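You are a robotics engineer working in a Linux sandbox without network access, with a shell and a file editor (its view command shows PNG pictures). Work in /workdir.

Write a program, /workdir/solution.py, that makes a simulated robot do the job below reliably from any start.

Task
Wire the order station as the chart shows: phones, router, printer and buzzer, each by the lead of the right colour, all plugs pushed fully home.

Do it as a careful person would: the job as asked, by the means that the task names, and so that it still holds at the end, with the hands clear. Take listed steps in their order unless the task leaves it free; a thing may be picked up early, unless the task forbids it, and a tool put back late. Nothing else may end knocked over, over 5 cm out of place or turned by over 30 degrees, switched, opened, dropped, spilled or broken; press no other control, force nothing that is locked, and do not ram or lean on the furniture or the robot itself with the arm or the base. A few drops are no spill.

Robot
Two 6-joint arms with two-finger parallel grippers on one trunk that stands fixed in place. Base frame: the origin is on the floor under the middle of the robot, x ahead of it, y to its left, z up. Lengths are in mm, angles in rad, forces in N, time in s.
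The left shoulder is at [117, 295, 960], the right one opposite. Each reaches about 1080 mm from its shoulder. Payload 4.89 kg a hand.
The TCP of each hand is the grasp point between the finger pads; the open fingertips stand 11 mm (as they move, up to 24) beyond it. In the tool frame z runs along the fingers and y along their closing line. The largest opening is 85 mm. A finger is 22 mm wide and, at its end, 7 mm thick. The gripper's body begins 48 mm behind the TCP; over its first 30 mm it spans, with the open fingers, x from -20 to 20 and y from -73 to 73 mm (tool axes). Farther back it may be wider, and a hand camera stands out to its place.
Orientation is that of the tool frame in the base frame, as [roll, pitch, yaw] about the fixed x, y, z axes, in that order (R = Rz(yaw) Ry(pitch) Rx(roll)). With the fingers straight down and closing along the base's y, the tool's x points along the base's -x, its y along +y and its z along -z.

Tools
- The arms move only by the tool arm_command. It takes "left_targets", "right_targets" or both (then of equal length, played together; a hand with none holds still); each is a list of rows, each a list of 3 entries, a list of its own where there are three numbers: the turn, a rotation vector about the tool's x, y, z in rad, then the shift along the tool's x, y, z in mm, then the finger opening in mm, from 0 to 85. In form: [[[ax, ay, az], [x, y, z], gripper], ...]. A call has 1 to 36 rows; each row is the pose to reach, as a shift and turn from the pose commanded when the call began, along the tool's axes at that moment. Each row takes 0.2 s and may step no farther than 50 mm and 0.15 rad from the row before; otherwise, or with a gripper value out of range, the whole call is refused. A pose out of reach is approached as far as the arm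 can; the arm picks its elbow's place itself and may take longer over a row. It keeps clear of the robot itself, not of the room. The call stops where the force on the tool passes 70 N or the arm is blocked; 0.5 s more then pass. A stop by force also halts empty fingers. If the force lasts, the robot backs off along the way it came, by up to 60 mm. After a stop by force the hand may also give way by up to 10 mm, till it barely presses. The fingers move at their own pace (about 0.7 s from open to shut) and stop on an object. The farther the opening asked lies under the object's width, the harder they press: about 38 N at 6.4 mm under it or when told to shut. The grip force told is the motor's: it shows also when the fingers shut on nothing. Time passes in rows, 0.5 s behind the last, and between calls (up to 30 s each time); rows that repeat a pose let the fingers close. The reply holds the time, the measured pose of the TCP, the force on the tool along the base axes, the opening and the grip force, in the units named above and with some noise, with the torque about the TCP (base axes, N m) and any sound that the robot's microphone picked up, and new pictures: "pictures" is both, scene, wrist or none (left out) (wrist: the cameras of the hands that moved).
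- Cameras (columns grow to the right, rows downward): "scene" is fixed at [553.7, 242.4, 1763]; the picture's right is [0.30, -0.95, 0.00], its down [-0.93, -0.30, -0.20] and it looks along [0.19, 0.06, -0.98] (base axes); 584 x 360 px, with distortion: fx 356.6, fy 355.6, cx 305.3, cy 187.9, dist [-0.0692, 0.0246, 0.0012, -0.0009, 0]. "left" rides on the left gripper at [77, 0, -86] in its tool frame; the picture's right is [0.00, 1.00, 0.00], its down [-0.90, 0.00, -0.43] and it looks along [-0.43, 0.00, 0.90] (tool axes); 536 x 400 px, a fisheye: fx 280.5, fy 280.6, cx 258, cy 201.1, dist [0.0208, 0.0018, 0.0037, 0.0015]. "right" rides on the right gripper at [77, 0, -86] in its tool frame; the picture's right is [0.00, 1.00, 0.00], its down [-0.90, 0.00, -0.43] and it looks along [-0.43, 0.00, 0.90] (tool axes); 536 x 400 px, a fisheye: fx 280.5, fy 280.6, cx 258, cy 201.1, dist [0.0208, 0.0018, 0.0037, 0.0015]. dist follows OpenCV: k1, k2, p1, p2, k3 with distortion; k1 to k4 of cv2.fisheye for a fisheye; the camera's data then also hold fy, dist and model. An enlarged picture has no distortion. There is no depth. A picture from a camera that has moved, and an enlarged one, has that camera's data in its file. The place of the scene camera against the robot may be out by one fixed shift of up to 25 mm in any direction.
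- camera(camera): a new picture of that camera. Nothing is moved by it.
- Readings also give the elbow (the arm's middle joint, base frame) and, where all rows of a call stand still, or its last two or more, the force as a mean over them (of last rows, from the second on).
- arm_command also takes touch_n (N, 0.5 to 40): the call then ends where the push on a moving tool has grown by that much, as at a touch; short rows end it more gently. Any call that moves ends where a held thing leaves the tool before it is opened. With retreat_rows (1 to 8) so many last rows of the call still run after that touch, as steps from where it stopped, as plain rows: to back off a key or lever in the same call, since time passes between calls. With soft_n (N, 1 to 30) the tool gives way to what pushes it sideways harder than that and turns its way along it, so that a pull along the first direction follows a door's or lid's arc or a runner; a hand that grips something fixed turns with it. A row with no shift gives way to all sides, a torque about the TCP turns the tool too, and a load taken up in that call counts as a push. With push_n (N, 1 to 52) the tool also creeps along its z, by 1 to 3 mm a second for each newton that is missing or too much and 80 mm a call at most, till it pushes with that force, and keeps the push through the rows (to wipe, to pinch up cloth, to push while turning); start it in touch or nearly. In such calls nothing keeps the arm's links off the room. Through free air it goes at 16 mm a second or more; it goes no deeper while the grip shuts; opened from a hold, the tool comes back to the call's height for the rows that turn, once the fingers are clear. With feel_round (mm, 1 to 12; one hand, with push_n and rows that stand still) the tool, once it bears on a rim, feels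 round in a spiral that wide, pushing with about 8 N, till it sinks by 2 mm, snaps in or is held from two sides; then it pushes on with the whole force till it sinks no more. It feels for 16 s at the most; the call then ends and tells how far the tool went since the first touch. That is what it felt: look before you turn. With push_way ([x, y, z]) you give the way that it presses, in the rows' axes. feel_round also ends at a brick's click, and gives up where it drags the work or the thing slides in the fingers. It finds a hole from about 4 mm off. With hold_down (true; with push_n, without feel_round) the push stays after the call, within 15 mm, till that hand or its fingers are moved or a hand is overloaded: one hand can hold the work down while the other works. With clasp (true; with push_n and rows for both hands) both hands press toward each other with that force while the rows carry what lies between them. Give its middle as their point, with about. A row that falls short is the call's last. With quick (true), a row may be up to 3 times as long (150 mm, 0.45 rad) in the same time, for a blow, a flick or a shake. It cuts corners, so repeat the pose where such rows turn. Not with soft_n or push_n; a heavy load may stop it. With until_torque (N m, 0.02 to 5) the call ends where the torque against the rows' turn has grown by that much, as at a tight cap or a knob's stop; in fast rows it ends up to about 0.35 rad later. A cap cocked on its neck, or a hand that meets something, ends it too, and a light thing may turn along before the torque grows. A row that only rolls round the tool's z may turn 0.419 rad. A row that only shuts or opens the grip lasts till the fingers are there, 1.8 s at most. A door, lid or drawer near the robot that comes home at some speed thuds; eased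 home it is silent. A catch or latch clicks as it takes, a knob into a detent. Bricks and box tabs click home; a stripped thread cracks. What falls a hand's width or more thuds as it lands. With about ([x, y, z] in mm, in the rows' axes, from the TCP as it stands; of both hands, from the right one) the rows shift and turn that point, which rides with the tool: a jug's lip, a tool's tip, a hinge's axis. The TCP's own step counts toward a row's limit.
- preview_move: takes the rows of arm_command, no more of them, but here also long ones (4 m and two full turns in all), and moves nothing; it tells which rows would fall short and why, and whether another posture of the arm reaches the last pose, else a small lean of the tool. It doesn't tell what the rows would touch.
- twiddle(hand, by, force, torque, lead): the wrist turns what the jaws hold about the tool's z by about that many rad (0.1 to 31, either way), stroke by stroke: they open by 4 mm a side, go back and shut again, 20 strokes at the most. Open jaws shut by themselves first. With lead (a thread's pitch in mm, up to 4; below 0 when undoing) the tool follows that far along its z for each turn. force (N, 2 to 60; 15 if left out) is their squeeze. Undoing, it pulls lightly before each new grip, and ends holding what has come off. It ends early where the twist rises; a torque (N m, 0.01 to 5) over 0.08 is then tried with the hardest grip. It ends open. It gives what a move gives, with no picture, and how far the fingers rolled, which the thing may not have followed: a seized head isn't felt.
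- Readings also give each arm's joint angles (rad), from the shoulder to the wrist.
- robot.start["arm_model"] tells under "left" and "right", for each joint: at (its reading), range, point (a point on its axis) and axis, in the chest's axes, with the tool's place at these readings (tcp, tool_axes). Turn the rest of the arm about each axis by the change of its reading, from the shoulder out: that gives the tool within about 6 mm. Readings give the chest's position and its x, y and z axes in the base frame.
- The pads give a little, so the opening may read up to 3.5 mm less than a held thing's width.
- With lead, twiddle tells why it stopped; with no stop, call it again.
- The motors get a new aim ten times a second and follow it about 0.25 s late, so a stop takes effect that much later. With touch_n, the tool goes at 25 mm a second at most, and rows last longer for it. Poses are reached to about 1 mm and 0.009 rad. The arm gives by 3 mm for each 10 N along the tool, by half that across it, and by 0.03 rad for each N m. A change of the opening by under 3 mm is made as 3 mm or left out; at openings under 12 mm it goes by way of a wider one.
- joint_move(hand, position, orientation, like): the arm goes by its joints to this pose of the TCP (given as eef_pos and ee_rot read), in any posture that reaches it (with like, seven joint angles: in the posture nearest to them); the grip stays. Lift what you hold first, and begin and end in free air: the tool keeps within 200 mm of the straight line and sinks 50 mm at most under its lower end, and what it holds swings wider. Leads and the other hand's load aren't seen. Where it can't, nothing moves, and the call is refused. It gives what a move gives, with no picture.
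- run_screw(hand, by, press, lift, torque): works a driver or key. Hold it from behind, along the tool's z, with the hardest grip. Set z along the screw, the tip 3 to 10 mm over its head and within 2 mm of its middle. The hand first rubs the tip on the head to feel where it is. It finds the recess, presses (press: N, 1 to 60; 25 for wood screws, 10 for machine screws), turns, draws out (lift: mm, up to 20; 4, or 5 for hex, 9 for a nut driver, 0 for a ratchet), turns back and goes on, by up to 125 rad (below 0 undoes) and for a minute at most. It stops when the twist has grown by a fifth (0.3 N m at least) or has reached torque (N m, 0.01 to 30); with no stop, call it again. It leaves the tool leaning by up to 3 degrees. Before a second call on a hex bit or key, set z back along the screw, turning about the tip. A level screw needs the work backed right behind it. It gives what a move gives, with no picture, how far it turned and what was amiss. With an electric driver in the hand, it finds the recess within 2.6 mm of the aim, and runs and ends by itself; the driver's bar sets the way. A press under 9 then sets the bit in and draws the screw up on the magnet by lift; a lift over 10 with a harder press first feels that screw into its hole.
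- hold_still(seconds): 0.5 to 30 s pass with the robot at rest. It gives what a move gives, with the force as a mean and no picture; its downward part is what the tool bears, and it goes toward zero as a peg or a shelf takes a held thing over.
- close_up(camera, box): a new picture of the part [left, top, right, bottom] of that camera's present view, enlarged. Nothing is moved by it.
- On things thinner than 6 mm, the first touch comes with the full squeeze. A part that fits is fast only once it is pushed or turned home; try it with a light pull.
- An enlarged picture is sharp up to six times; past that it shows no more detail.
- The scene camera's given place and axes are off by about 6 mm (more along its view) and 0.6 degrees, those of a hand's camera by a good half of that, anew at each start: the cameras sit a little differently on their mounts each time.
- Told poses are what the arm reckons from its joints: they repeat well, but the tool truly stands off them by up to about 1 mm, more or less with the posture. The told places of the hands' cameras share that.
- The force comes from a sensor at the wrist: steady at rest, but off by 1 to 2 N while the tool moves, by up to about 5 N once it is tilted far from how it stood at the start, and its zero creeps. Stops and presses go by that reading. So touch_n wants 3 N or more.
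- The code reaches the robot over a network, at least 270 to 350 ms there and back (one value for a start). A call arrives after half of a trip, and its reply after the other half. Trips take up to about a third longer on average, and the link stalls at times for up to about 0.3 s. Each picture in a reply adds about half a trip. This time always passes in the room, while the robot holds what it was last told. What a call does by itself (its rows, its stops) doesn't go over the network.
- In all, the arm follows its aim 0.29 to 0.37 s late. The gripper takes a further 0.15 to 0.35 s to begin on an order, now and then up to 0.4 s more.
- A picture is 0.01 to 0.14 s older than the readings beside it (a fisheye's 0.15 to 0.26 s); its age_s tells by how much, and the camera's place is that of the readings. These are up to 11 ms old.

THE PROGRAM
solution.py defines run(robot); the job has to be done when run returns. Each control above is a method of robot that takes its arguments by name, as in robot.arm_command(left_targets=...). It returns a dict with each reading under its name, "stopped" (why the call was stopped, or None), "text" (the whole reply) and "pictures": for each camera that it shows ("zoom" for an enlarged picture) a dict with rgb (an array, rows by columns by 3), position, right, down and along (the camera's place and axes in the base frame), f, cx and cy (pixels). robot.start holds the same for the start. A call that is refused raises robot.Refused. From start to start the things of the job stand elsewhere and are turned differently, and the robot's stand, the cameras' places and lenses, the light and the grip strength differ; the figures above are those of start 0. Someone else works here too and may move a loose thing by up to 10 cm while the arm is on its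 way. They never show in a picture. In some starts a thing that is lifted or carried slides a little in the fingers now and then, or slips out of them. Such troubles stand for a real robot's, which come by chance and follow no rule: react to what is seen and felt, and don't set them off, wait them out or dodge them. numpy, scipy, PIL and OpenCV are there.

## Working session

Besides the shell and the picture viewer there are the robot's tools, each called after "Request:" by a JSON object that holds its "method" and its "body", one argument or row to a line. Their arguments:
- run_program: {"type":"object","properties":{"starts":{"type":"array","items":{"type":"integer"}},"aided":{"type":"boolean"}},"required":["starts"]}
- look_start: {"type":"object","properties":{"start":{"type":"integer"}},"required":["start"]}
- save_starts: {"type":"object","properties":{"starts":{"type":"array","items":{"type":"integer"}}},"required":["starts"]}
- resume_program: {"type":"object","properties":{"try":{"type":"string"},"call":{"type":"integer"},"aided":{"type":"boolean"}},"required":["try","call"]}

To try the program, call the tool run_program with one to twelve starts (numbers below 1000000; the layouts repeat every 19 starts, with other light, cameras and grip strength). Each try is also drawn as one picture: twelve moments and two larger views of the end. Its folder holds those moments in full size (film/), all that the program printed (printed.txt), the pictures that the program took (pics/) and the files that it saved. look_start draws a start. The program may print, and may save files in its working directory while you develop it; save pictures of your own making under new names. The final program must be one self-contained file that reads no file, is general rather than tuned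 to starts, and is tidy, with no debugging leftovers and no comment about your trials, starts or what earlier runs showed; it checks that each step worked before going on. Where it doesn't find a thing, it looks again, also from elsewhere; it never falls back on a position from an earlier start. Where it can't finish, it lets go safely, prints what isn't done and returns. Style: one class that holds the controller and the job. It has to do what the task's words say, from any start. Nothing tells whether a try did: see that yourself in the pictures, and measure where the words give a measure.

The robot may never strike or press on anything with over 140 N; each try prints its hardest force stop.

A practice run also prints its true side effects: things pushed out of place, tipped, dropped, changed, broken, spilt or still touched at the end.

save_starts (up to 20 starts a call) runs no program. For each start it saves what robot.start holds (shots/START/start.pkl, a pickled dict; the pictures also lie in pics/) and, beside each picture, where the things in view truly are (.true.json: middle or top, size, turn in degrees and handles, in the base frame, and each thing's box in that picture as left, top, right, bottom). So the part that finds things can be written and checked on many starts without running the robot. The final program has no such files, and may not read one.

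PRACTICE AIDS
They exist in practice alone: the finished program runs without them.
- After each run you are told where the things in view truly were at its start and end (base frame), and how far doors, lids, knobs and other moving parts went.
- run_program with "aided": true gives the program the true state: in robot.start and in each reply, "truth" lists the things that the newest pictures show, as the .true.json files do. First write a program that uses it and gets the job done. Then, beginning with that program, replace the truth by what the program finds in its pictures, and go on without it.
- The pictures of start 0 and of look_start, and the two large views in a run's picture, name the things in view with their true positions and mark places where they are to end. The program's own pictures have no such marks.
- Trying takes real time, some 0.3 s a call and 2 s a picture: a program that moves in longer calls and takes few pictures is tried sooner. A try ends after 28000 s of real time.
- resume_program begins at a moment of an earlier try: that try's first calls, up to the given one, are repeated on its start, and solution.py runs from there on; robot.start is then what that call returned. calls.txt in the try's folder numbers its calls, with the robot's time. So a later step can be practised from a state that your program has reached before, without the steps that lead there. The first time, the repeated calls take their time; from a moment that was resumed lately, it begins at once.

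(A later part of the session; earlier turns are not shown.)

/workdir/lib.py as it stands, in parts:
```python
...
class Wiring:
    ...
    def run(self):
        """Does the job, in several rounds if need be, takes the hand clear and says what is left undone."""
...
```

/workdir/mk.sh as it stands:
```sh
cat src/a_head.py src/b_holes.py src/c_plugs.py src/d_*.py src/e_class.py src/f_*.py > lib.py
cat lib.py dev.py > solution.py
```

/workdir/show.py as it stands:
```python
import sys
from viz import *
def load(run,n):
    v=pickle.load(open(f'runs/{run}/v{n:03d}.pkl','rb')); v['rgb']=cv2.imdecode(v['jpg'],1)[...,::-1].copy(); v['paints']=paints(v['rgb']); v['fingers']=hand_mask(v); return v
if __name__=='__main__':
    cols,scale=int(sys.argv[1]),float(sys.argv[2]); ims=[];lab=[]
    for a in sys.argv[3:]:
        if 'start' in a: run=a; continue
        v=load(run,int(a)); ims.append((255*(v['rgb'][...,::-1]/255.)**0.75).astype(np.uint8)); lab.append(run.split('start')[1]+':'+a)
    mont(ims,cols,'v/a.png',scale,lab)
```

```bash
cd /workdir && cat runs/036_start100/log.txt | cut -c1-560 | grep -v "cam "; python3 - <<'E'
import glob,pickle,subprocess
ns=[str(int(f[-7:-4])) for f in sorted(glob.glob('runs/036_start100/v*.pkl')) if pickle.load(open(f,'rb'))['radius']==72]
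print(ns)
subprocess.run(['python3','show.py','6','0.58','036_start100']+ns[-18:])
E
```

```text
unsettled {}
[1][2][3]review [('printer BELL', [-0.0, 0.0], 0.87), ('buzzer BELL', [0.0, -0.0], 0.5), ('router LAN', [-0.0, -0.2], 0.74), ('printer LAN', [0.5, -0.0], 0.78), ('charger 1', [0.1, -0.3], 0.8), ('charger 3', [0.9, 0.5], 0.86), ('charger 12 V', [-0.4, 1.5], 0.67), ('charger 2', [0.3, 0.5], 0.78), ('router 12 V', [1.4, 0.8], 0.34), ('pink phone', [3.3, 0.7], 0.65), ('yellow phone', [1.5, 0.7], 0.59), ('green phone', [1.4, 0.6], 0.73)]
gauge [('green phone', [1.1, 0.1], 0.92), ('yellow phone', [1.0, -0.2], 0.86), ('pink phone', [0.5, -0.1], 0.95), ('charger 1', [-0.1, -1.0], 0.73), ('charger 2', [0.5, -0.3], 0.84), ('charger 3', [0.0, -0.4], 0.82), ('charger 12 V', [-2.2, 1.6], 0.76), ('router 12 V', [0.5, 0.3], 0.84), ('router LAN', [-0.0, -0.3], 0.85), ('printer LAN', [0.3, -0.4], 0.75), ('printer BELL', [-0.2, -0.1], 0.96), ('buzzer BELL', [0.1, -0.1], 0.65)]
unsettled {'charger 12 V': np.float64(1.706725089253041)}
[10][11]  sits charger 12 V barrel [-15.8 -58.4  38.5] [-3.  4.  6.] 0.79
  regrip 12.0 [0.6 1.6 0.7]
STOPPED pop [-50. -59.  33.   0.   0.   0.]
  unplug False [-50.  -59.3  32.6   0.    0.    0.4] 12.0 1.0, 0.0, 0.0], [0.0, 1.0, 0.0], [0.0, 0.0, 1.0]] heard: pop
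  slack 1.7 [ -93. -130.   53.    0.   -0.    0.] [ 0.8  2.2 -0.5] None
[12]  held barrel [-86.8 -60.6  57.9] [ 0. -2. -5.] 0.79 moved [ 1.3 -0.2  0.1] [ 0.1 -1.8 -5.1]
[13]  hole charger 12 V [ 0.   -0.07  0.16]
  press 24 True True [10.7 -0.1 -1.7] [-1.2  1.3 -0.6]
  press 16 True False [10.7 -0.1 -1.6] [-1.3  1.5 -2.9]
[14][15][16]review [('printer BELL', [-0.0, -0.0], 0.89), ('buzzer BELL', [0.0, -0.0], 0.44), ('router LAN', [0.1, -0.1], 0.77), ('printer LAN', [0.6, 0.0], 0.73), ('charger 1', [-0.4, -0.9], 0.71), ('charger 3', [0.3, 0.3], 0.86), ('charger 12 V', [0.7, 0.5], 0.6), ('charger 2', [0.4, 0.4], 0.78), ('router 12 V', [1.1, 0.7], 0.33), ('pink phone', [2.7, 0.9], 0.63), ('yellow phone', [1.2, 0.5], 0.59), ('green phone', [1.3, 0.8], 0.72)]
gauge [('green phone', [0.9, 0.2], 0.91), ('yellow phone', [0.9, 0.0], 0.86), ('pink phone', [0.4, 0.1], 0.96), ('charger 1', [-0.2, -1.2], 0.71), ('charger 2', [1.8, 0.1], 0.83), ('charger 3', [0.2, 0.1], 0.95), ('charger 12 V', [0.6, 0.1], 0.77), ('router 12 V', [0.5, 0.2], 0.85), ('router LAN', [0.2, -0.2], 0.86), ('printer LAN', [0.6, -0.3], 0.85), ('printer BELL', [-0.2, -0.1], 0.96), ('buzzer BELL', [0.2, -0.1], 0.63)]
[23][24]  sits yellow phone usb-c [-13.1 238.1  39.8] [0. 0. 3.] 0.84
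  regrip 13.3 [0.  2.4 0.9]
pulled yellow phone [ 8.6 -0.   0.9] False
[25][26]  sits printer BELL jack [ -13.5 -296.8   39. ] [ 0. -2.  0.] 0.87
  regrip 11.2 [0.4 0.8 0.5]
pulled printer BELL [ 8.9 -0.2  0.3] False
[27][28]  sits router 12 V barrel [ -13.5 -122.5   37.5] [-1.  1.  3.] 0.73
  regrip 12.0 [0.5 1.  0.4]
pulled router 12 V [ 8.5 -0.2  0.3] False
[29][30]  sits printer LAN lan [ -13.7 -242.9   39.9] [ 0. -1.  1.] 0.85
  regrip 15.2 [-0.3  3.   0.7]
pulled printer LAN [8.1 0.8 0.3] False
[31][32]  sits charger 3 usb-a [-13.7 -19.9  40.5] [-0.  0. -4.] 0.96
  regrip 17.2 [0.1 1.  0.7]
pulled charger 3 [8.3 0.4 0.5] False
unsettled {}
[33][34][35]review [('printer BELL', [-2.1, 0.3], 0.89), ('buzzer BELL', [0.1, 0.0], 0.48), ('router LAN', [-0.3, 0.0], 0.75), ('printer LAN', [-0.0, 0.1], 0.75), ('charger 1', [-0.3, -0.6], 0.71), ('charger 3', [-0.4, 0.4], 0.85), ('charger 12 V', [0.1, 0.7], 0.58), ('charger 2', [0.3, 0.5], 0.76), ('router 12 V', [-0.7, 0.6], 0.36), ('pink phone', [3.0, 0.6], 0.64), ('yellow phone', [-0.2, 0.1], 0.71), ('green phone', [1.5, 0.5], 0.72)]
gauge [('green phone', [0.9, 0.2], 0.92), ('yellow phone', [-1.2, -0.1], 0.84), ('pink phone', [0.3, 0.0], 0.94), ('charger 1', [-0.3, -1.2], 0.7), ('charger 2', [0.0, -0.0], 0.81), ('charger 3', [-0.9, -0.2], 0.95), ('charger 12 V', [0.7, -0.4], 0.68), ('router 12 V', [-1.4, -0.3], 0.76), ('router LAN', [0.0, -0.2], 0.85), ('printer LAN', [-1.3, -0.4], 0.82), ('printer BELL', [-2.1, 0.1], 0.96), ('buzzer BELL', [0.1, -0.0], 0.63)]
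unsettled {'printer BELL': np.float64(0.217890215658457), 'router 12 V': np.float64(-0.17456553453325796)}
[42][43]  sits printer BELL jack [ -15.9 -296.7   39.7] [-0. -1.  1.] 0.80
  regrip 11.2 [-0.1  1.7  0.6]
  press 24 True False [13.7  0.2 -0.5] [-0.5  1.4  1.3]
[44][45]  sits router 12 V barrel [ -15.2 -123.    38.3] [-0.  1.  7.] 0.71
  regrip 12.0 [0.1 0.8 0.6]
  press 24 True False [11.   0.2 -1.7] [-0.5  0.5  0.3]
[46][47][48]review [('printer BELL', [-0.0, 0.3], 0.91), ('buzzer BELL', [-0.1, 0.3], 0.46), ('router LAN', [-0.1, 0.3], 0.73), ('printer LAN', [-0.1, 0.3], 0.77), ('charger 1', [-0.3, -0.9], 0.71), ('charger 3', [-0.1, 0.2], 0.87), ('charger 12 V', [0.3, 0.4], 0.63), ('charger 2', [0.5, 0.4], 0.8), ('router 12 V', [1.3, 0.3], 0.34), ('pink phone', [2.9, 0.8], 0.69), ('yellow phone', [-0.0, 0.2], 0.63), ('green phone', [1.1, 0.6], 0.72)]
gauge [('green phone', [0.9, 0.2], 0.91), ('yellow phone', [-1.1, -0.1], 0.83), ('pink phone', [0.4, -0.0], 0.96), ('charger 1', [-0.2, -1.4], 0.72), ('charger 2', [1.6, -0.2], 0.81), ('charger 3', [-0.8, -0.3], 0.96), ('charger 12 V', [0.5, 0.2], 0.8), ('router 12 V', [0.6, -0.1], 0.83), ('router LAN', [0.1, -0.1], 0.86), ('printer LAN', [-1.2, -0.3], 0.81), ('printer BELL', [0.2, -0.0], 0.97), ('buzzer BELL', [0.5, -0.1], 0.67)]
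unsettled {'printer LAN': np.float64(-0.20726873422702852)}
[55][56]  sits printer LAN lan [ -15.1 -243.3   40. ] [ 0. -1.  2.] 0.95
  regrip 15.2 [-0.1  0.5  0.6]
  press 24 True False [12.5 -0.1 -0.2] [-0.2  0.6  0.4]
[57][58][59]review [('printer BELL', [0.1, -0.1], 0.92), ('buzzer BELL', [-0.1, -0.0], 0.46), ('router LAN', [0.1, -0.1], 0.77), ('printer LAN', [0.5, -0.2], 0.83), ('charger 1', [-0.2, -0.9], 0.69), ('charger 3', [-0.2, 0.1], 0.85), ('charger 12 V', [0.9, 0.4], 0.62), ('charger 2', [0.4, 0.3], 0.76), ('router 12 V', [1.2, 0.2], 0.33), ('pink phone', [3.2, 0.6], 0.67), ('yellow phone', [-0.8, 0.3], 0.6), ('green phone', [0.9, 0.4], 0.7)]
gauge [('green phone', [0.9, 0.2], 0.91), ('yellow phone', [-1.1, -0.2], 0.84), ('pink phone', [0.7, -0.0], 0.96), ('charger 1', [0.0, -1.3], 0.7), ('charger 2', [0.1, -0.2], 0.82), ('charger 3', [-0.9, -0.3], 0.96), ('charger 12 V', [0.9, 0.1], 0.81), ('router 12 V', [0.9, -0.2], 0.84), ('router LAN', [0.0, -0.3], 0.86), ('printer LAN', [0.4, -0.5], 0.72), ('printer BELL', [-0.1, 0.2], 0.97), ('buzzer BELL', [0.2, 0.1], 0.63)]
END [] 1085.5 real 736
['4', '5', '6', '7', '8', '9', '17', '18', '19', '20', '21', '22', '36', '37', '38', '39', '40', '41', '49', '50', '51', '52', '53', '54', '60', '61', '62', '63', '64', '65']
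```

View /workdir/v/a.png

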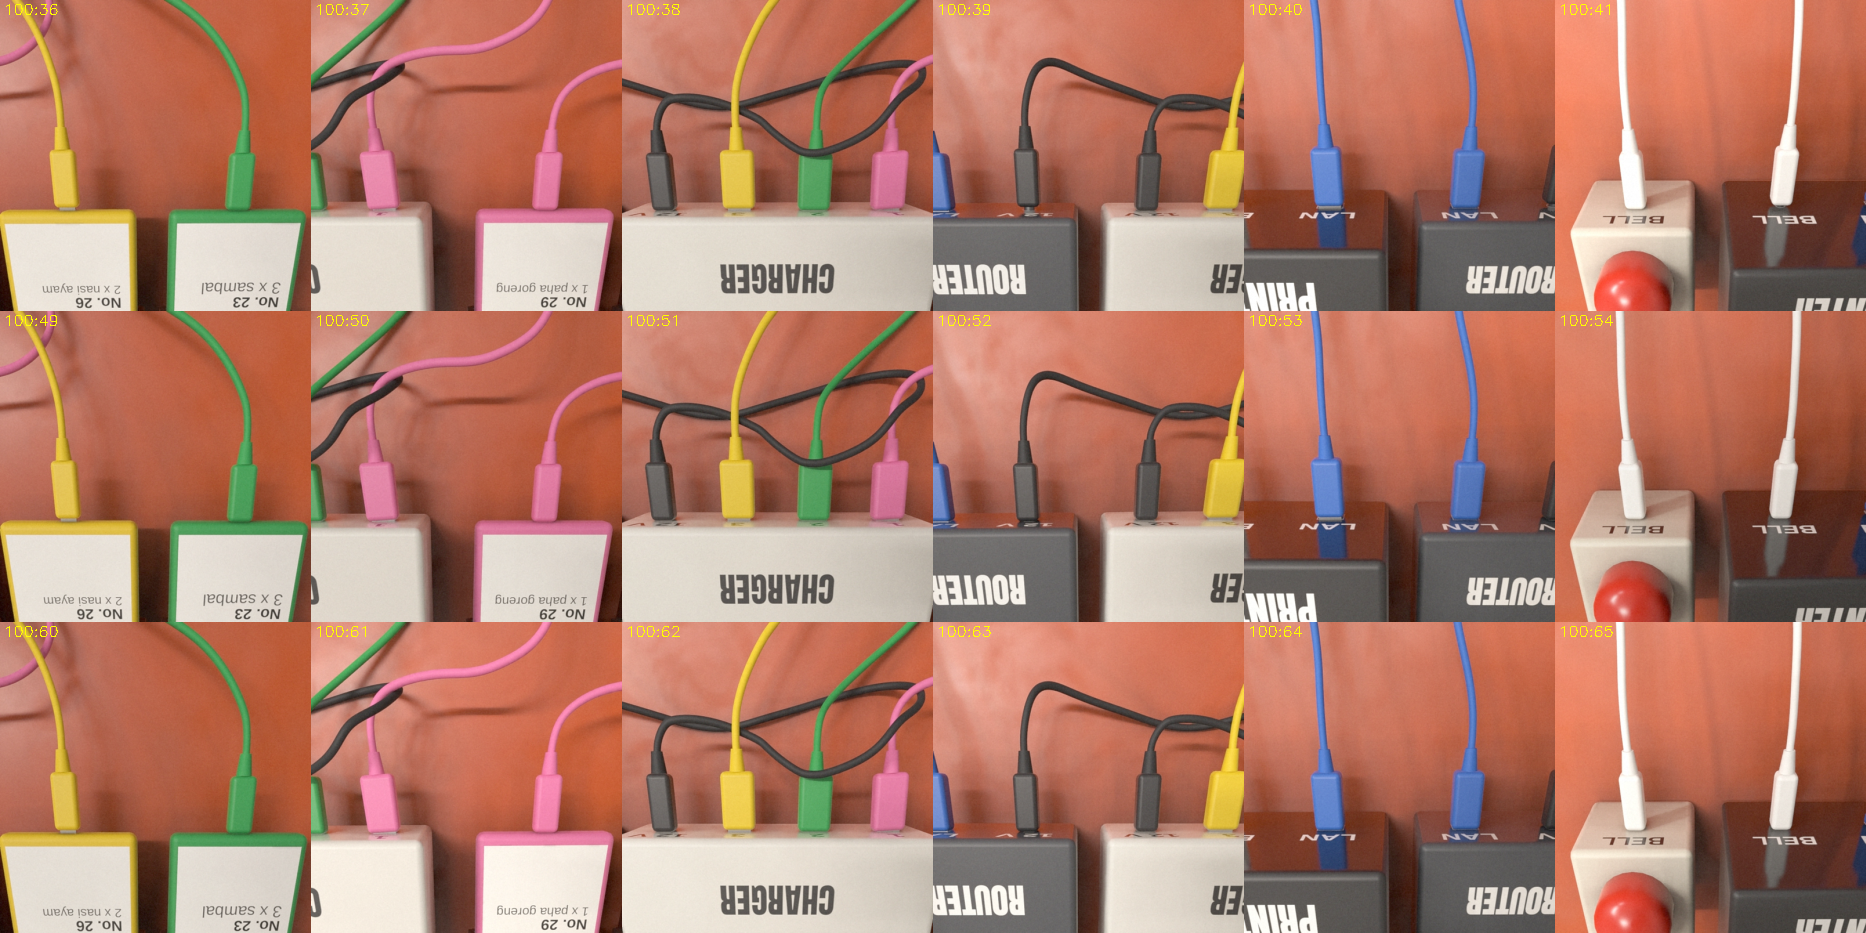

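```bash
cd /workdir && sh mk.sh && tail -12 solution.py
```

```text
        state = dict(seated=set(self.seated), station=self.station, mount_error=self.mount_error, arm=self.arm, offset=getattr(self, 'offset', 0), lens={h: {k: x for k, x in l.items() if k != 'rgb'} for h, l in self.lens.items()})
        with open(f'v{Dev.n:03d}.pkl', 'wb') as f: pickle.dump(dict(keep, hand=self.hand, middle=middle, radius=radius, time=self.reply['time_s'], **state), f)
        LOG.write(f'[{Dev.n}]')
        return v

def run(robot):
    t0 = time.time(); w = Dev(robot); left = None
    try: w.run(); left = w.unfinished()
    except Exception:
        import traceback; note(traceback.format_exc()); print(traceback.format_exc()[-600:])
    note('END', left, w.reply['time_s'], 'real', round(time.time() - t0), 'cpu', round(time.process_time()))
```

Request:
{"method": "run_program", "body": {
  "starts": [119,209,185,183,151,122,111,115,116,118,120,127]
}}

```text
start 119: the program ran to its end; ended at 890 s after 398 calls; force stops 0; side effects: none; picture: runs/037_start119/film.png
truly, at the start (base frame, mm): green lead middle [860.0, 583.0, 742.0]; green plug middle [870.0, 711.0, 745.0], turned 5.0 degrees; green plug middle [827.0, 706.0, 744.0], turned 5.0 degrees; yellow lead middle [670.0, 566.0, 742.0]; yellow plug middle [761.0, 658.0, 745.0], turned -35.0 degrees; yellow plug middle [724.0, 682.0, 744.0], turned -35.0 degrees; pink lead middle [787.0, 152.0, 750.0]; pink plug middle [806.0, 265.0, 745.0], turned 32.0 degrees; pink plug middle [769.0, 240.0, 744.0], turned 32.0 degrees; black lead middle [800.0, 361.0, 742.0]; black plug middle [838.0, 486.0, 746.0], turned 16.0 degrees; black plug middle [796.0, 476.0, 746.0], turned 14.0 degrees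; blue lead middle [769.0, -62.0, 742.0]; blue plug middle [808.0, 58.0, 746.0], turned -18.0 degrees; blue plug middle [766.0, 71.0, 746.0], turned -18.0 degrees; white lead middle [661.0, -120.0, 742.0]
truly, at the end (base frame, mm): green lead middle [758.0, 467.0, 759.0]; green plug middle [850.0, 315.0, 780.0], turned -90.0 degrees; green plug middle [849.0, 625.0, 780.0], turned -90.0 degrees; yellow lead middle [743.0, 405.0, 759.0]; yellow plug middle [850.0, 275.0, 780.0], turned -90.0 degrees; yellow plug middle [849.0, 533.0, 780.0], turned -90.0 degrees; pink lead middle [770.0, 453.0, 768.0]; pink plug middle [850.0, 355.0, 780.0], turned -90.0 degrees; pink plug middle [849.0, 441.0, 780.0], turned -90.0 degrees; black lead middle [818.0, 277.0, 769.0]; black plug middle [851.0, 172.0, 780.0], turned -91.0 degrees; black plug middle [851.0, 235.0, 780.0], turned -90.0 degrees; blue lead middle [727.0, 73.0, 758.0]; blue plug middle [852.0, 52.0, 780.0], turned -90.0 degrees; blue plug middle [852.0, 124.0, 780.0], turned -90.0 degrees; white lead middle [726.0, -43.0, 759.0]
All twelve plugs are home.

start 209: the program ran to its end; ended at 695 s after 308 calls; force stops 0; side effects: none; picture: runs/037_start209/film.png
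truly, at the start (base frame, mm): green lead middle [765.0, 518.0, 742.0]; green plug middle [795.0, 638.0, 745.0], turned 24.0 degrees; green plug middle [755.0, 619.0, 744.0], turned 24.0 degrees; yellow lead middle [639.0, 493.0, 742.0]; yellow plug middle [691.0, 611.0, 745.0], turned -14.0 degrees; yellow plug middle [648.0, 621.0, 744.0], turned -14.0 degrees; pink lead middle [762.0, 224.0, 743.0]; pink plug middle [739.0, 352.0, 745.0], turned 18.0 degrees; pink plug middle [701.0, 335.0, 745.0], turned 20.0 degrees; black lead middle [739.0, 303.0, 743.0]; black plug middle [767.0, 428.0, 746.0], turned 1.0 degrees; black plug middle [723.0, 431.0, 746.0], turned -4.0 degrees; blue lead middle [725.0, -25.0, 742.0]; blue plug middle [774.0, 96.0, 746.0], turned -12.0 degrees; blue plug middle [731.0, 105.0, 746.0], turned -12.0 degrees; white lead middle [639.0, -2.0, 742.0]
truly, at the end (base frame, mm): green lead middle [706.0, 522.0, 758.0]; green plug middle [800.0, 365.0, 779.0], turned -90.0 degrees; green plug middle [799.0, 675.0, 780.0], turned -90.0 degrees; yellow lead middle [693.0, 454.0, 757.0]; yellow plug middle [800.0, 325.0, 780.0], turned -90.0 degrees; yellow plug middle [799.0, 583.0, 780.0], turned -90.0 degrees; pink lead middle [725.0, 374.0, 759.0]; pink plug middle [800.0, 405.0, 780.0], turned -90.0 degrees; pink plug middle [799.0, 491.0, 780.0], turned -90.0 degrees; black lead middle [721.0, 272.0, 757.0]; black plug middle [801.0, 222.0, 780.0], turned -90.0 degrees; black plug middle [801.0, 285.0, 780.0], turned -90.0 degrees; blue lead middle [676.0, 143.0, 758.0]; blue plug middle [803.0, 102.0, 780.0], turned -90.0 degrees; blue plug middle [802.0, 174.0, 780.0], turned -90.0 degrees; white lead middle [676.0, 14.0,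 759.0]
All twelve plugs are home.

start 185: the program ran to its end; ended at 762 s after 348 calls; force stops 0; side effects: none; picture: runs/037_start185/film.png
truly, at the start (base frame, mm): green lead middle [888.0, -226.0, 742.0]; green plug middle [1002.0, -167.0, 745.0], turned -53.0 degrees; green plug middle [975.0, -133.0, 744.0], turned -53.0 degrees; yellow lead middle [683.0, -187.0, 742.0]; yellow plug middle [806.0, -146.0, 745.0], turned -62.0 degrees; yellow plug middle [784.0, -108.0, 744.0], turned -62.0 degrees; pink lead middle [597.0, -488.0, 742.0]; pink plug middle [689.0, -395.0, 745.0], turned -29.0 degrees; pink plug middle [650.0, -375.0, 745.0], turned -29.0 degrees; black lead middle [608.0, -346.0, 742.0]; black plug middle [738.0, -353.0, 746.0], turned -79.0 degrees; black plug middle [729.0, -310.0, 746.0], turned -79.0 degrees; blue lead middle [386.0, -648.0, 742.0]; blue plug middle [501.0, -585.0, 746.0], turned -52.0 degrees; blue plug middle [474.0, -550.0, 746.0], turned -52.0 degrees; white lead middle [323.0, -601.0, 742.0]
truly, at the end (base frame, mm): green lead middle [778.0, -257.0, 772.0]; green plug middle [718.0, -414.0, 780.0], turned 45.0 degrees; green plug middle [937.0, -193.0, 780.0], turned -135.0 degrees; yellow lead middle [704.0, -275.0, 761.0]; yellow plug middle [690.0, -442.0, 780.0], turned -135.0 degrees; yellow plug middle [872.0, -259.0, 780.0], turned -135.0 degrees; pink lead middle [696.0, -262.0, 756.0]; pink plug middle [747.0, -385.0, 780.0], turned -135.0 degrees; pink plug middle [807.0, -324.0, 780.0], turned -135.0 degrees; black lead middle [561.0, -397.0, 758.0]; black plug middle [617.0, -515.0, 779.0], turned -135.0 degrees; black plug middle [662.0, -470.0, 780.0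], turned -135.0 degrees; blue lead middle [473.0, -483.0, 758.0]; blue plug middle [534.0, -601.0, 780.0], turned -135.0 degrees; blue plug middle [585.0, -550.0, 779.0], turned -135.0 degrees; white lead middle [382.0, -574.0, 759.0]
All twelve plugs are home.

start 183: the program ran to its end; ended at 31 s after 17 calls; force stops 0; side effects: none; picture: runs/037_start183/film.png
truly, at the start (base frame, mm): green lead middle [718.0, 582.0, 744.0]; green plug middle [769.0, 700.0, 745.0], turned -7.0 degrees; green plug middle [727.0, 709.0, 745.0], turned -12.0 degrees; yellow lead middle [699.0, 623.0, 744.0]; yellow plug middle [684.0, 748.0, 745.0], turned 18.0 degrees; yellow plug middle [640.0, 739.0, 744.0], turned 11.0 degrees; pink lead middle [731.0, 211.0, 743.0]; pink plug middle [739.0, 320.0, 745.0], turned -3.0 degrees; pink plug middle [695.0, 320.0, 744.0], turned -3.0 degrees; black lead middle [682.0, 316.0, 742.0]; black plug middle [739.0, 432.0, 746.0], turned -16.0 degrees; black plug middle [697.0, 444.0, 746.0], turned -16.0 degrees; blue lead middle [716.0, -17.0, 744.0]; blue plug middle [770.0, 107.0, 746.0], turned -23.0 degrees; blue plug middle [740.0, 103.0, 746.0], turned -21.0 degrees; white lead middle [674.0, 9.0, 742.0]
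truly, at the end (base frame, mm): green lead middle [718.0, 582.0, 744.0]; green plug middle [769.0, 700.0, 745.0], turned -7.0 degrees; green plug middle [727.0, 709.0, 745.0], turned -12.0 degrees; yellow lead middle [699.0, 623.0, 744.0]; yellow plug middle [684.0, 748.0, 745.0], turned 18.0 degrees; yellow plug middle [640.0, 739.0, 744.0], turned 11.0 degrees; pink lead middle [731.0, 211.0, 743.0]; pink plug middle [739.0, 320.0, 745.0], turned -3.0 degrees; pink plug middle [695.0, 320.0, 744.0], turned -3.0 degrees; black lead middle [682.0, 316.0, 742.0]; black plug middle [739.0, 432.0, 746.0], turned -16.0 degrees; black plug middle [697.0, 444.0, 746.0], turned -16.0 degrees; blue lead middle [716.0, -17.0, 744.0]; blue plug middle [770.0, 107.0, 746.0], turned -23.0 degrees; blue plug middle [740.0, 103.0, 746.0], turned -21.0 degrees; white lead middle [674.0, 9.0, 742.0]
Not done: no plug is fully home in green phone, yellow phone, pink phone, charger 1, charger 2, charger 3, charger 12 V, router 12 V, router LAN, printer LAN, printer BELL, buzzer BELL

start 151: the program ran to its end; ended at 717 s after 319 calls; force stops 0; side effects: none; picture: runs/037_start151/film.png
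truly, at the start (base frame, mm): green lead middle [747.0, 360.0, 742.0]; green plug middle [765.0, 488.0, 745.0], turned 2.0 degrees; green plug middle [721.0, 485.0, 744.0], turned 2.0 degrees; yellow lead middle [697.0, 562.0, 742.0]; yellow plug middle [769.0, 670.0, 745.0], turned -24.0 degrees; yellow plug middle [729.0, 686.0, 744.0], turned -24.0 degrees; pink lead middle [756.0, 82.0, 743.0]; pink plug middle [773.0, 210.0, 745.0], turned 3.0 degrees; pink plug middle [726.0, 207.0, 744.0], turned 4.0 degrees; black lead middle [725.0, 198.0, 743.0]; black plug middle [755.0, 320.0, 747.0], turned 6.0 degrees; black plug middle [710.0, 329.0, 746.0], turned -8.0 degrees; blue lead middle [685.0, -71.0, 743.0]; blue plug middle [753.0, 51.0, 746.0], turned -20.0 degrees; blue plug middle [701.0, 50.0, 746.0], turned -27.0 degrees; white lead middle [611.0, -159.0, 743.0]
truly, at the end (base frame, mm): green lead middle [706.0, 420.0, 760.0]; green plug middle [800.0, 265.0, 779.0], turned -90.0 degrees; green plug middle [799.0, 575.0, 780.0], turned -90.0 degrees; yellow lead middle [694.0, 352.0, 756.0]; yellow plug middle [800.0, 225.0, 779.0], turned -90.0 degrees; yellow plug middle [799.0, 483.0, 780.0], turned -90.0 degrees; pink lead middle [728.0, 273.0, 760.0]; pink plug middle [800.0, 305.0, 780.0], turned -90.0 degrees; pink plug middle [799.0, 391.0, 780.0], turned -90.0 degrees; black lead middle [690.0, 188.0, 768.0]; black plug middle [801.0, 122.0, 780.0], turned -90.0 degrees; black plug middle [801.0, 185.0, 780.0], turned -90.0 degrees; blue lead middle [677.0, 28.0, 758.0]; blue plug middle [802.0, 2.0, 780.0], turned -90.0 degrees; blue plug middle [802.0, 74.0, 780.0], turned -90.0 degrees; white lead middle [676.0, -86.0, 759.0]
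All twelve plugs are home.

start 122: the program ran to its end; ended at 783 s after 360 calls; force stops 0; side effects: none; picture: runs/037_start122/film.png
truly, at the start (base frame, mm): green lead middle [802.0, 495.0, 742.0]; green plug middle [855.0, 613.0, 745.0], turned -14.0 degrees; green plug middle [812.0, 623.0, 744.0], turned -14.0 degrees; yellow lead middle [695.0, 531.0, 742.0]; yellow plug middle [751.0, 647.0, 745.0], turned -16.0 degrees; yellow plug middle [708.0, 658.0, 744.0], turned -16.0 degrees; pink lead middle [730.0, 106.0, 742.0]; pink plug middle [797.0, 216.0, 745.0], turned -22.0 degrees; pink plug middle [756.0, 231.0, 744.0], turned -22.0 degrees; black lead middle [667.0, 204.0, 742.0]; black plug middle [719.0, 322.0, 746.0], turned -13.0 degrees; black plug middle [676.0, 333.0, 746.0], turned -13.0 degrees; blue lead middle [794.0, -129.0, 744.0]; blue plug middle [816.0, -1.0, 746.0], turned 3.0 degrees; blue plug middle [772.0, 0.0, 746.0], turned 4.0 degrees; white lead middle [763.0, -146.0, 743.0]
truly, at the end (base frame, mm): green lead middle [770.0, 410.0, 768.0]; green plug middle [850.0, 265.0, 780.0], turned 90.0 degrees; green plug middle [849.0, 575.0, 780.0], turned 90.0 degrees; yellow lead middle [744.0, 361.0, 762.0]; yellow plug middle [850.0, 225.0, 780.0], turned -90.0 degrees; yellow plug middle [849.0, 483.0, 780.0], turned -91.0 degrees; pink lead middle [727.0, 348.0, 756.0]; pink plug middle [850.0, 305.0, 780.0], turned -90.0 degrees; pink plug middle [849.0, 391.0, 780.0], turned -90.0 degrees; black lead middle [726.0, 161.0, 758.0]; black plug middle [851.0, 122.0, 780.0], turned -90.0 degrees; black plug middle [851.0, 185.0, 779.0], turned -90.0 degrees; blue lead middle [743.0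, -8.0, 757.0]; blue plug middle [852.0, 2.0, 780.0], turned -90.0 degrees; blue plug middle [852.0, 74.0, 780.0], turned -90.0 degrees; white lead middle [733.0, -65.0, 758.0]
All twelve plugs are home.

start 111: the program ran to its end; ended at 622 s after 275 calls; force stops 0; side effects: none; picture: runs/037_start111/film.png
truly, at the start (base frame, mm): green lead middle [717.0, 569.0, 742.0]; green plug middle [763.0, 690.0, 745.0], turned -11.0 degrees; green plug middle [719.0, 697.0, 744.0], turned -11.0 degrees; yellow lead middle [579.0, 524.0, 734.0]; yellow plug middle [672.0, 612.0, 745.0], turned -37.0 degrees; yellow plug middle [636.0, 638.0, 744.0], turned -37.0 degrees; pink lead middle [764.0, 306.0, 742.0]; pink plug middle [766.0, 435.0, 745.0], turned 9.0 degrees; pink plug middle [722.0, 427.0, 744.0], turned 9.0 degrees; black lead middle [673.0, 314.0, 742.0]; black plug middle [686.0, 442.0, 746.0], turned 4.0 degrees; black plug middle [642.0, 439.0, 746.0], turned 4.0 degrees; blue lead middle [702.0, 20.0, 742.0]; blue plug middle [755.0, 139.0, 746.0], turned -15.0 degrees; blue plug middle [713.0, 150.0, 746.0], turned -15.0 degrees; white lead middle [630.0, -5.0, 742.0]
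truly, at the end (base frame, mm): green lead middle [705.0, 518.0, 763.0]; green plug middle [800.0, 365.0, 780.0], turned -90.0 degrees; green plug middle [799.0, 675.0, 780.0], turned -90.0 degrees; yellow lead middle [693.0, 453.0, 760.0]; yellow plug middle [800.0, 325.0, 780.0], turned -90.0 degrees; yellow plug middle [799.0, 583.0, 780.0], turned -90.0 degrees; pink lead middle [677.0, 445.0, 756.0]; pink plug middle [800.0, 405.0, 780.0], turned -90.0 degrees; pink plug middle [799.0, 491.0, 780.0], turned -90.0 degrees; black lead middle [676.0, 247.0, 758.0]; black plug middle [801.0, 222.0, 780.0], turned -90.0 degrees; black plug middle [801.0, 285.0, 780.0], turned -90.0 degrees; blue lead middle [677.0, 126.0, 757.0]; blue plug middle [802.0, 102.0, 780.0], turned -90.0 degrees; blue plug middle [803.0, 174.0, 780.0], turned -90.0 degrees; white lead middle [676.0, 13.0, 758.0]
All twelve plugs are home.

start 115: the program ran to its end; ended at 687 s after 316 calls; force stops 0; side effects: none; picture: runs/037_start115/film.png
truly, at the start (base frame, mm): green lead middle [738.0, 417.0, 742.0]; green plug middle [797.0, 524.0, 745.0], turned 9.0 degrees; green plug middle [754.0, 515.0, 744.0], turned 9.0 degrees; yellow lead middle [653.0, 492.0, 742.0]; yellow plug middle [716.0, 605.0, 745.0], turned -19.0 degrees; yellow plug middle [674.0, 618.0, 744.0], turned -19.0 degrees; pink lead middle [790.0, 219.0, 742.0]; pink plug middle [788.0, 351.0, 745.0], turned 33.0 degrees; pink plug middle [752.0, 326.0, 745.0], turned 33.0 degrees; black lead middle [713.0, 182.0, 742.0]; black plug middle [702.0, 311.0, 746.0], turned 15.0 degrees; black plug middle [659.0, 300.0, 746.0], turned 15.0 degrees; blue lead middle [775.0, -107.0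, 742.0]; blue plug middle [763.0, 25.0, 746.0], turned 23.0 degrees; blue plug middle [722.0, 8.0, 746.0], turned 23.0 degrees; white lead middle [656.0, -86.0, 742.0]
truly, at the end (base frame, mm): green lead middle [716.0, 426.0, 767.0]; green plug middle [800.0, 265.0, 780.0], turned -90.0 degrees; green plug middle [799.0, 575.0, 780.0], turned -90.0 degrees; yellow lead middle [693.0, 353.0, 759.0]; yellow plug middle [800.0, 225.0, 780.0], turned -90.0 degrees; yellow plug middle [799.0, 483.0, 780.0], turned -90.0 degrees; pink lead middle [685.0, 382.0, 756.0]; pink plug middle [800.0, 305.0, 780.0], turned -90.0 degrees; pink plug middle [799.0, 391.0, 780.0], turned -90.0 degrees; black lead middle [676.0, 146.0, 758.0]; black plug middle [801.0, 122.0, 780.0], turned -90.0 degrees; black plug middle [801.0, 185.0, 780.0], turned -90.0 degrees; blue lead middle [676.0, 46.0, 758.0]; blue plug middle [802.0, 2.0, 780.0], turned -90.0 degrees; blue plug middle [802.0, 74.0, 780.0], turned -90.0 degrees; white lead middle [676.0, -86.0, 759.0]
All twelve plugs are home.

start 116: the program ran to its end; ended at 655 s after 294 calls; force stops 0; side effects: none; picture: runs/037_start116/film.png
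truly, at the start (base frame, mm): green lead middle [811.0, 581.0, 742.0]; green plug middle [849.0, 704.0, 745.0], turned 27.0 degrees; green plug middle [810.0, 683.0, 744.0], turned 27.0 degrees; yellow lead middle [688.0, 614.0, 742.0]; yellow plug middle [755.0, 725.0, 745.0], turned -21.0 degrees; yellow plug middle [714.0, 739.0, 744.0], turned -21.0 degrees; pink lead middle [721.0, 260.0, 742.0]; pink plug middle [760.0, 380.0, 745.0], turned -14.0 degrees; pink plug middle [717.0, 390.0, 744.0], turned -14.0 degrees; black lead middle [674.0, 156.0, 743.0]; black plug middle [682.0, 251.0, 746.0], turned -18.0 degrees; black plug middle [641.0, 264.0, 746.0], turned -18.0 degrees; blue lead middle [686.0, -58.0, 742.0]; blue plug middle [773.0, 38.0, 746.0], turned -33.0 degrees; blue plug middle [738.0, 63.0, 746.0], turned -31.0 degrees; white lead middle [647.0, -64.0, 743.0]
truly, at the end (base frame, mm): green lead middle [709.0, 478.0, 762.0]; green plug middle [800.0, 315.0, 780.0], turned -90.0 degrees; green plug middle [799.0, 625.0, 780.0], turned -90.0 degrees; yellow lead middle [693.0, 405.0, 758.0]; yellow plug middle [800.0, 275.0, 780.0], turned -90.0 degrees; yellow plug middle [799.0, 533.0, 780.0], turned -90.0 degrees; pink lead middle [678.0, 390.0, 755.0]; pink plug middle [800.0, 355.0, 780.0], turned -90.0 degrees; pink plug middle [799.0, 441.0, 780.0], turned -90.0 degrees; black lead middle [712.0, 155.0, 758.0]; black plug middle [800.0, 172.0, 779.0], turned -90.0 degrees; black plug middle [801.0, 235.0, 779.0], turned -90.0 degrees; blue lead middle [676.0, 86.0, 758.0]; blue plug middle [802.0, 52.0, 780.0], turned -90.0 degrees; blue plug middle [802.0, 124.0, 780.0], turned -90.0 degrees; white lead middle [676.0, -36.0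, 759.0]
All twelve plugs are home.

start 118: the program ran to its end; ended at 722 s after 317 calls; force stops 0; side effects: none; picture: runs/037_start118/film.png
truly, at the start (base frame, mm): green lead middle [850.0, 502.0, 742.0]; green plug middle [811.0, 627.0, 745.0], turned 40.0 degrees; green plug middle [777.0, 598.0, 744.0], turned 40.0 degrees; yellow lead middle [646.0, 400.0, 740.0]; yellow plug middle [726.0, 502.0, 745.0], turned -28.0 degrees; yellow plug middle [686.0, 521.0, 744.0], turned -28.0 degrees; pink lead middle [791.0, 153.0, 742.0]; pink plug middle [830.0, 276.0, 745.0], turned -8.0 degrees; pink plug middle [786.0, 281.0, 744.0], turned -8.0 degrees; black lead middle [678.0, 179.0, 742.0]; black plug middle [746.0, 289.0, 746.0], turned -22.0 degrees; black plug middle [705.0, 305.0, 746.0], turned -22.0 degrees; blue lead middle [755.0, -158.0, 742.0]; blue plug middle [821.0, -46.0, 746.0], turned -22.0 degrees; blue plug middle [780.0, -29.0, 746.0], turned -22.0 degrees; white lead middle [685.0, -146.0, 742.0]
truly, at the end (base frame, mm): green lead middle [758.0, 418.0, 767.0]; green plug middle [850.0, 265.0, 779.0], turned -91.0 degrees; green plug middle [849.0, 575.0, 780.0], turned 90.0 degrees; yellow lead middle [743.0, 352.0, 760.0]; yellow plug middle [850.0, 225.0, 779.0], turned -90.0 degrees; yellow plug middle [849.0, 483.0, 780.0], turned -90.0 degrees; pink lead middle [727.0, 348.0, 756.0]; pink plug middle [850.0, 305.0, 780.0], turned -90.0 degrees; pink plug middle [849.0, 391.0, 780.0], turned -90.0 degrees; black lead middle [725.0, 151.0, 758.0]; black plug middle [851.0, 122.0, 780.0], turned -90.0 degrees; black plug middle [851.0, 185.0, 780.0], turned -90.0 degrees; blue lead middle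 [726.0, 40.0, 758.0]; blue plug middle [852.0, 2.0, 780.0], turned -90.0 degrees; blue plug middle [852.0, 74.0, 780.0], turned -90.0 degrees; white lead middle [728.0, -87.0, 755.0]
All twelve plugs are home.

start 120: the program ran to its end; ended at 759 s after 345 calls; force stops 0; side effects: none; picture: runs/037_start120/film.png
truly, at the start (base frame, mm): green lead middle [860.0, 466.0, 742.0]; green plug middle [852.0, 597.0, 745.0], turned 22.0 degrees; green plug middle [812.0, 579.0, 744.0], turned 22.0 degrees; yellow lead middle [724.0, 371.0, 742.0]; yellow plug middle [721.0, 472.0, 745.0], turned -11.0 degrees; yellow plug middle [678.0, 479.0, 744.0], turned -11.0 degrees; pink lead middle [811.0, 199.0, 742.0]; pink plug middle [819.0, 329.0, 745.0], turned 13.0 degrees; pink plug middle [776.0, 318.0, 744.0], turned 13.0 degrees; black lead middle [623.0, 189.0, 730.0]; black plug middle [718.0, 273.0, 746.0], turned -39.0 degrees; black plug middle [684.0, 301.0, 746.0], turned -39.0 degrees; blue lead middle [772.0, -161.0, 742.0]; blue plug middle [813.0, -37.0, 746.0], turned -8.0 degrees; blue plug middle [769.0, -31.0, 746.0], turned -8.0 degrees; white lead middle [710.0, -90.0, 742.0]
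truly, at the end (base frame, mm): green lead middle [755.0, 420.0, 761.0]; green plug middle [851.0, 265.0, 780.0], turned -90.0 degrees; green plug middle [849.0, 575.0, 780.0], turned -90.0 degrees; yellow lead middle [760.0, 339.0, 762.0]; yellow plug middle [850.0, 225.0, 780.0], turned -90.0 degrees; yellow plug middle [849.0, 483.0, 780.0], turned -90.0 degrees; pink lead middle [728.0, 358.0, 755.0]; pink plug middle [850.0, 305.0, 780.0], turned -90.0 degrees; pink plug middle [849.0, 391.0, 780.0], turned -90.0 degrees; black lead middle [726.0, 147.0, 758.0]; black plug middle [851.0, 122.0, 780.0], turned -90.0 degrees; black plug middle [851.0, 185.0, 780.0], turned -90.0 degrees; blue lead middle [726.0, 41.0, 758.0]; blue plug middle [853.0, 2.0, 780.0], turned -90.0 degrees; blue plug middle [852.0, 74.0, 780.0], turned -90.0 degrees; white lead middle [726.0, -87.0, 759.0]
All twelve plugs are home.

start 127: the program ran to its end; ended at 716 s after 327 calls; force stops 0; side effects: none; picture: runs/037_start127/film.png
truly, at the start (base frame, mm): green lead middle [863.0, 557.0, 742.0]; green plug middle [914.0, 672.0, 745.0], turned 33.0 degrees; green plug middle [877.0, 647.0, 744.0], turned 33.0 degrees; yellow lead middle [667.0, 473.0, 742.0]; yellow plug middle [733.0, 583.0, 745.0], turned -21.0 degrees; yellow plug middle [692.0, 598.0, 744.0], turned -21.0 degrees; pink lead middle [772.0, 175.0, 742.0]; pink plug middle [809.0, 299.0, 745.0], turned -7.0 degrees; pink plug middle [765.0, 302.0, 744.0], turned -7.0 degrees; black lead middle [693.0, 184.0, 742.0]; black plug middle [730.0, 308.0, 746.0], turned -7.0 degrees; black plug middle [686.0, 313.0, 746.0], turned -7.0 degrees; blue lead middle [686.0, -77.0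, 742.0]; blue plug middle [760.0, 31.0, 746.0], turned -25.0 degrees; blue plug middle [720.0, 49.0, 746.0], turned -25.0 degrees; white lead middle [792.0, -203.0, 742.0]
truly, at the end (base frame, mm): green lead middle [761.0, 432.0, 761.0]; green plug middle [850.0, 265.0, 779.0], turned -90.0 degrees; green plug middle [849.0, 575.0, 780.0], turned -90.0 degrees; yellow lead middle [743.0, 353.0, 759.0]; yellow plug middle [850.0, 225.0, 780.0], turned -90.0 degrees; yellow plug middle [849.0, 483.0, 780.0], turned -90.0 degrees; pink lead middle [727.0, 350.0, 755.0]; pink plug middle [850.0, 305.0, 780.0], turned -90.0 degrees; pink plug middle [849.0, 391.0, 780.0], turned -90.0 degrees; black lead middle [725.0, 152.0, 758.0]; black plug middle [851.0, 122.0, 780.0], turned -90.0 degrees; black plug middle [851.0, 185.0, 779.0], turned -90.0 degrees; blue lead middle [726.0, 40.0, 758.0]; blue plug middle [852.0, 2.0, 780.0], turned -90.0 degrees; blue plug middle [852.0, 74.0, 780.0], turned -90.0 degrees; white lead middle [726.0, -88.0, 758.0]
All twelve plugs are home.
```

```bash
cd /workdir && cat runs/037_start183/log.txt | cut -c1-400; cat runs/037_start183/calls.txt; ls runs/037_start183/pics runs/037_start183; cat > t_gg.py <<'E'
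import glob,re,ast,sys,numpy as np,collections
np.set_printoptions(suppress=True,linewidth=200,precision=1)
X=[];Y=[];Fi=[]
for f in sorted(glob.glob(f'runs/{sys.argv[1]}_*/log.txt')):
    txt=open(f).read()
    for l in txt.split('\n'):
        if 'gauge [' in l:
            d=ast.literal_eval(l[l.index('gauge [')+6:])
            x=np.array([e[1][0] for e in d]);y=np.array([e[1][1] for e in d])
            print(f.split('/')[1][9:].ljust(4),' '.join(f'{v:5.1f}' for v in x),'| y',' '.join(f'{v:4.1f}' for v in y),'| minfit',min(e[2] for e in d))
            if len(d)==12: X.append(x-np.median(x));Y.append(y-np.median(y));Fi.append([e[2] for e in d])
        if 'unsettled {' in l and '{}' not in l: print('    ',l)
print('median',np.median(X,0)); print('min',np.min(X,0)); print('sd',np.std(X,0).round(2).tolist()); print('fit',np.min(Fi,0).tolist())
E
python3 t_gg.py 037
```

```text
[1]  sight 0 True 4 1.47
[2]  sight 0 True 4 1.42
[3]  sight 0 True 3 0.97
END ['green phone', 'yellow phone', 'pink phone', 'charger 1', 'charger 2', 'charger 3', 'charger 12 V', 'router 12 V', 'router LAN', 'printer LAN', 'printer BELL', 'buzzer BELL'] 31.2 real 73 cpu 4
1 3.5 s arm_command
2 7.7 s arm_command
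3 8.2 s close_up
4 11.6 s arm_command
5 12.1 s camera
6 12.7 s camera
7 15.6 s arm_command
8 15.9 s close_up
9 19.8 s arm_command
10 20.2 s camera
11 20.8 s camera
12 23.7 s arm_command
13 24.3 s close_up
14 27.9 s arm_command
15 28.3 s camera
16 28.9 s camera
17 31.2 s arm_command
runs/037_start183:
calls.txt
film
film.png
log.txt
pics
printed.txt
solution.py
v001.pkl
v002.pkl
v003.pkl

runs/037_start183/pics:
000_left.json
000_left.png
000_right.json
000_right.png
000_scene.json
000_scene.png
004_zoom.json
004_zoom.png
006_scene.json
006_scene.png
007_left.json
007_left.png
009_zoom.json
009_zoom.png
012_scene.json
012_scene.png
013_left.json
013_left.png
015_zoom.json
015_zoom.png
018_scene.json
018_scene.png
019_left.json
019_left.png
111    0.8   0.6   0.4   0.2   0.7   0.5   0.4   0.5   0.2   0.1  -0.2  -0.0 | y  0.5  0.3 -0.1  0.2  0.3  0.3  0.2  0.2  0.4 -0.1  0.1  0.2 | minfit 0.65
115    1.1   1.0   0.8   0.8   1.0   0.9   1.3   1.2   0.8   1.0   0.6   0.8 | y -0.2 -0.5 -0.3 -0.5 -0.6 -0.5 -0.2 -0.2 -0.4 -0.4 -0.3 -0.2 | minfit 0.69
116    0.9   0.9   0.5   0.4   0.7   0.6   0.6  -0.3   0.7   1.0   0.2   1.0 | y -0.4 -0.5 -0.4 -0.4 -0.0  0.1 -0.3  0.3  0.1 -0.3  0.0 -0.1 | minfit 0.68
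118    0.9   0.7   0.5   0.4  -0.4   0.3   1.4   1.1   0.4   0.6   0.3   0.6 | y -0.0  0.0  0.2  0.1 -0.0 -0.0  0.2  0.3  0.0 -0.0  0.0  0.0 | minfit 0.69
119    0.9   0.8   0.4   0.3   0.8  -0.6  -3.0   0.7   0.5   0.5   0.1   0.6 | y  0.2 -0.1 -0.0 -0.4 -0.0 -0.8 -0.3  0.0 -0.2 -0.2 -0.1 -0.1 | minfit 0.57
     unsettled {'charger 12 V': np.float64(-0.21068101881940748)}
119    0.9   0.8   0.6   0.5   0.6  -0.8   0.6   0.6   0.7   0.7   0.2   0.7 | y  0.0 -0.3  0.0 -0.4  0.1 -0.6 -0.2  0.2 -0.3 -0.4 -0.2 -0.2 | minfit 0.77
     unsettled {'charger 3': np.float64(-0.3515963366659136)}
119    0.9   0.8   0.9   0.8   0.6   0.4   0.5   0.5   0.6   0.5   0.0   0.4 | y  0.1 -0.2  0.1 -0.4 -0.2 -0.7 -0.0  0.1 -0.0 -0.1 -0.4 -0.4 | minfit 0.68
120    1.4   1.5   1.0   1.0  -0.4   0.8   1.3   1.0   0.9   1.2   0.9   0.6 | y -0.2 -0.1 -0.4 -0.2 -0.1 -0.3  0.1  0.1 -0.2  0.0 -0.5 -0.2 | minfit 0.57
     unsettled {'charger 2': np.float64(0.0981898056137247)}
120    1.4   1.4   0.8   0.8   1.1   0.9   1.3   1.4   1.0   1.2   0.2   0.6 | y -0.3 -0.1 -0.4 -0.2 -0.2 -0.2  0.0  0.1 -0.1  0.0 -0.6 -0.4 | minfit 0.61
122    0.9   0.5   0.5   0.5   0.8   0.6   0.7   1.1   0.7   1.0   0.1   0.5 | y -0.3 -0.2 -0.4 -0.7 -0.0 -0.4 -0.5  0.0 -0.1 -0.5 -0.3 -0.3 | minfit 0.59
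127    0.7   0.5   0.5   0.5   0.6   0.4   1.0   0.9   0.4   0.4  -0.0   0.3 | y -0.1 -0.0  0.1  0.0 -0.2 -0.2 -0.3 -0.4  0.1  0.1 -0.2 -0.1 | minfit 0.68
151    1.1   1.0   0.6   0.6   0.7   0.5   1.1   1.1   1.0   1.1   0.4   0.8 | y -0.2 -0.4 -0.2 -0.3 -0.3 -0.2  0.1 -0.1 -0.7 -0.4 -0.0  0.0 | minfit 0.68
185    1.2   0.9   1.1   1.1   1.1   0.9   1.6   1.4   1.0   1.3   1.3   1.7 | y  0.2  0.3 -0.0  0.3 -0.3  0.0 -0.1  0.3 -0.3 -0.4 -0.8 -0.5 | minfit 0.66
209    0.7   0.5   0.2   0.0   0.1   0.2   0.7   0.5   0.3   0.4  -0.2   0.3 | y -0.1 -0.3 -0.1 -0.3  0.1 -0.2 -0.0 -0.1  0.1 -0.3  0.0 -0.2 | minfit 0.6
median [ 0.3  0.2 -0.1 -0.1  0.  -0.2  0.2  0.2 -0.   0.1 -0.5 -0.1]
min [ 0.1 -0.2 -0.3 -0.3 -1.4 -1.4 -3.5 -0.9 -0.2 -0.3 -0.9 -0.5]
sd [0.11, 0.19, 0.15, 0.14, 0.46, 0.41, 1.0, 0.35, 0.1, 0.17, 0.23, 0.27]
fit [0.87, 0.78, 0.94, 0.68, 0.82, 0.94, 0.57, 0.63, 0.84, 0.74, 0.76, 0.57]
```

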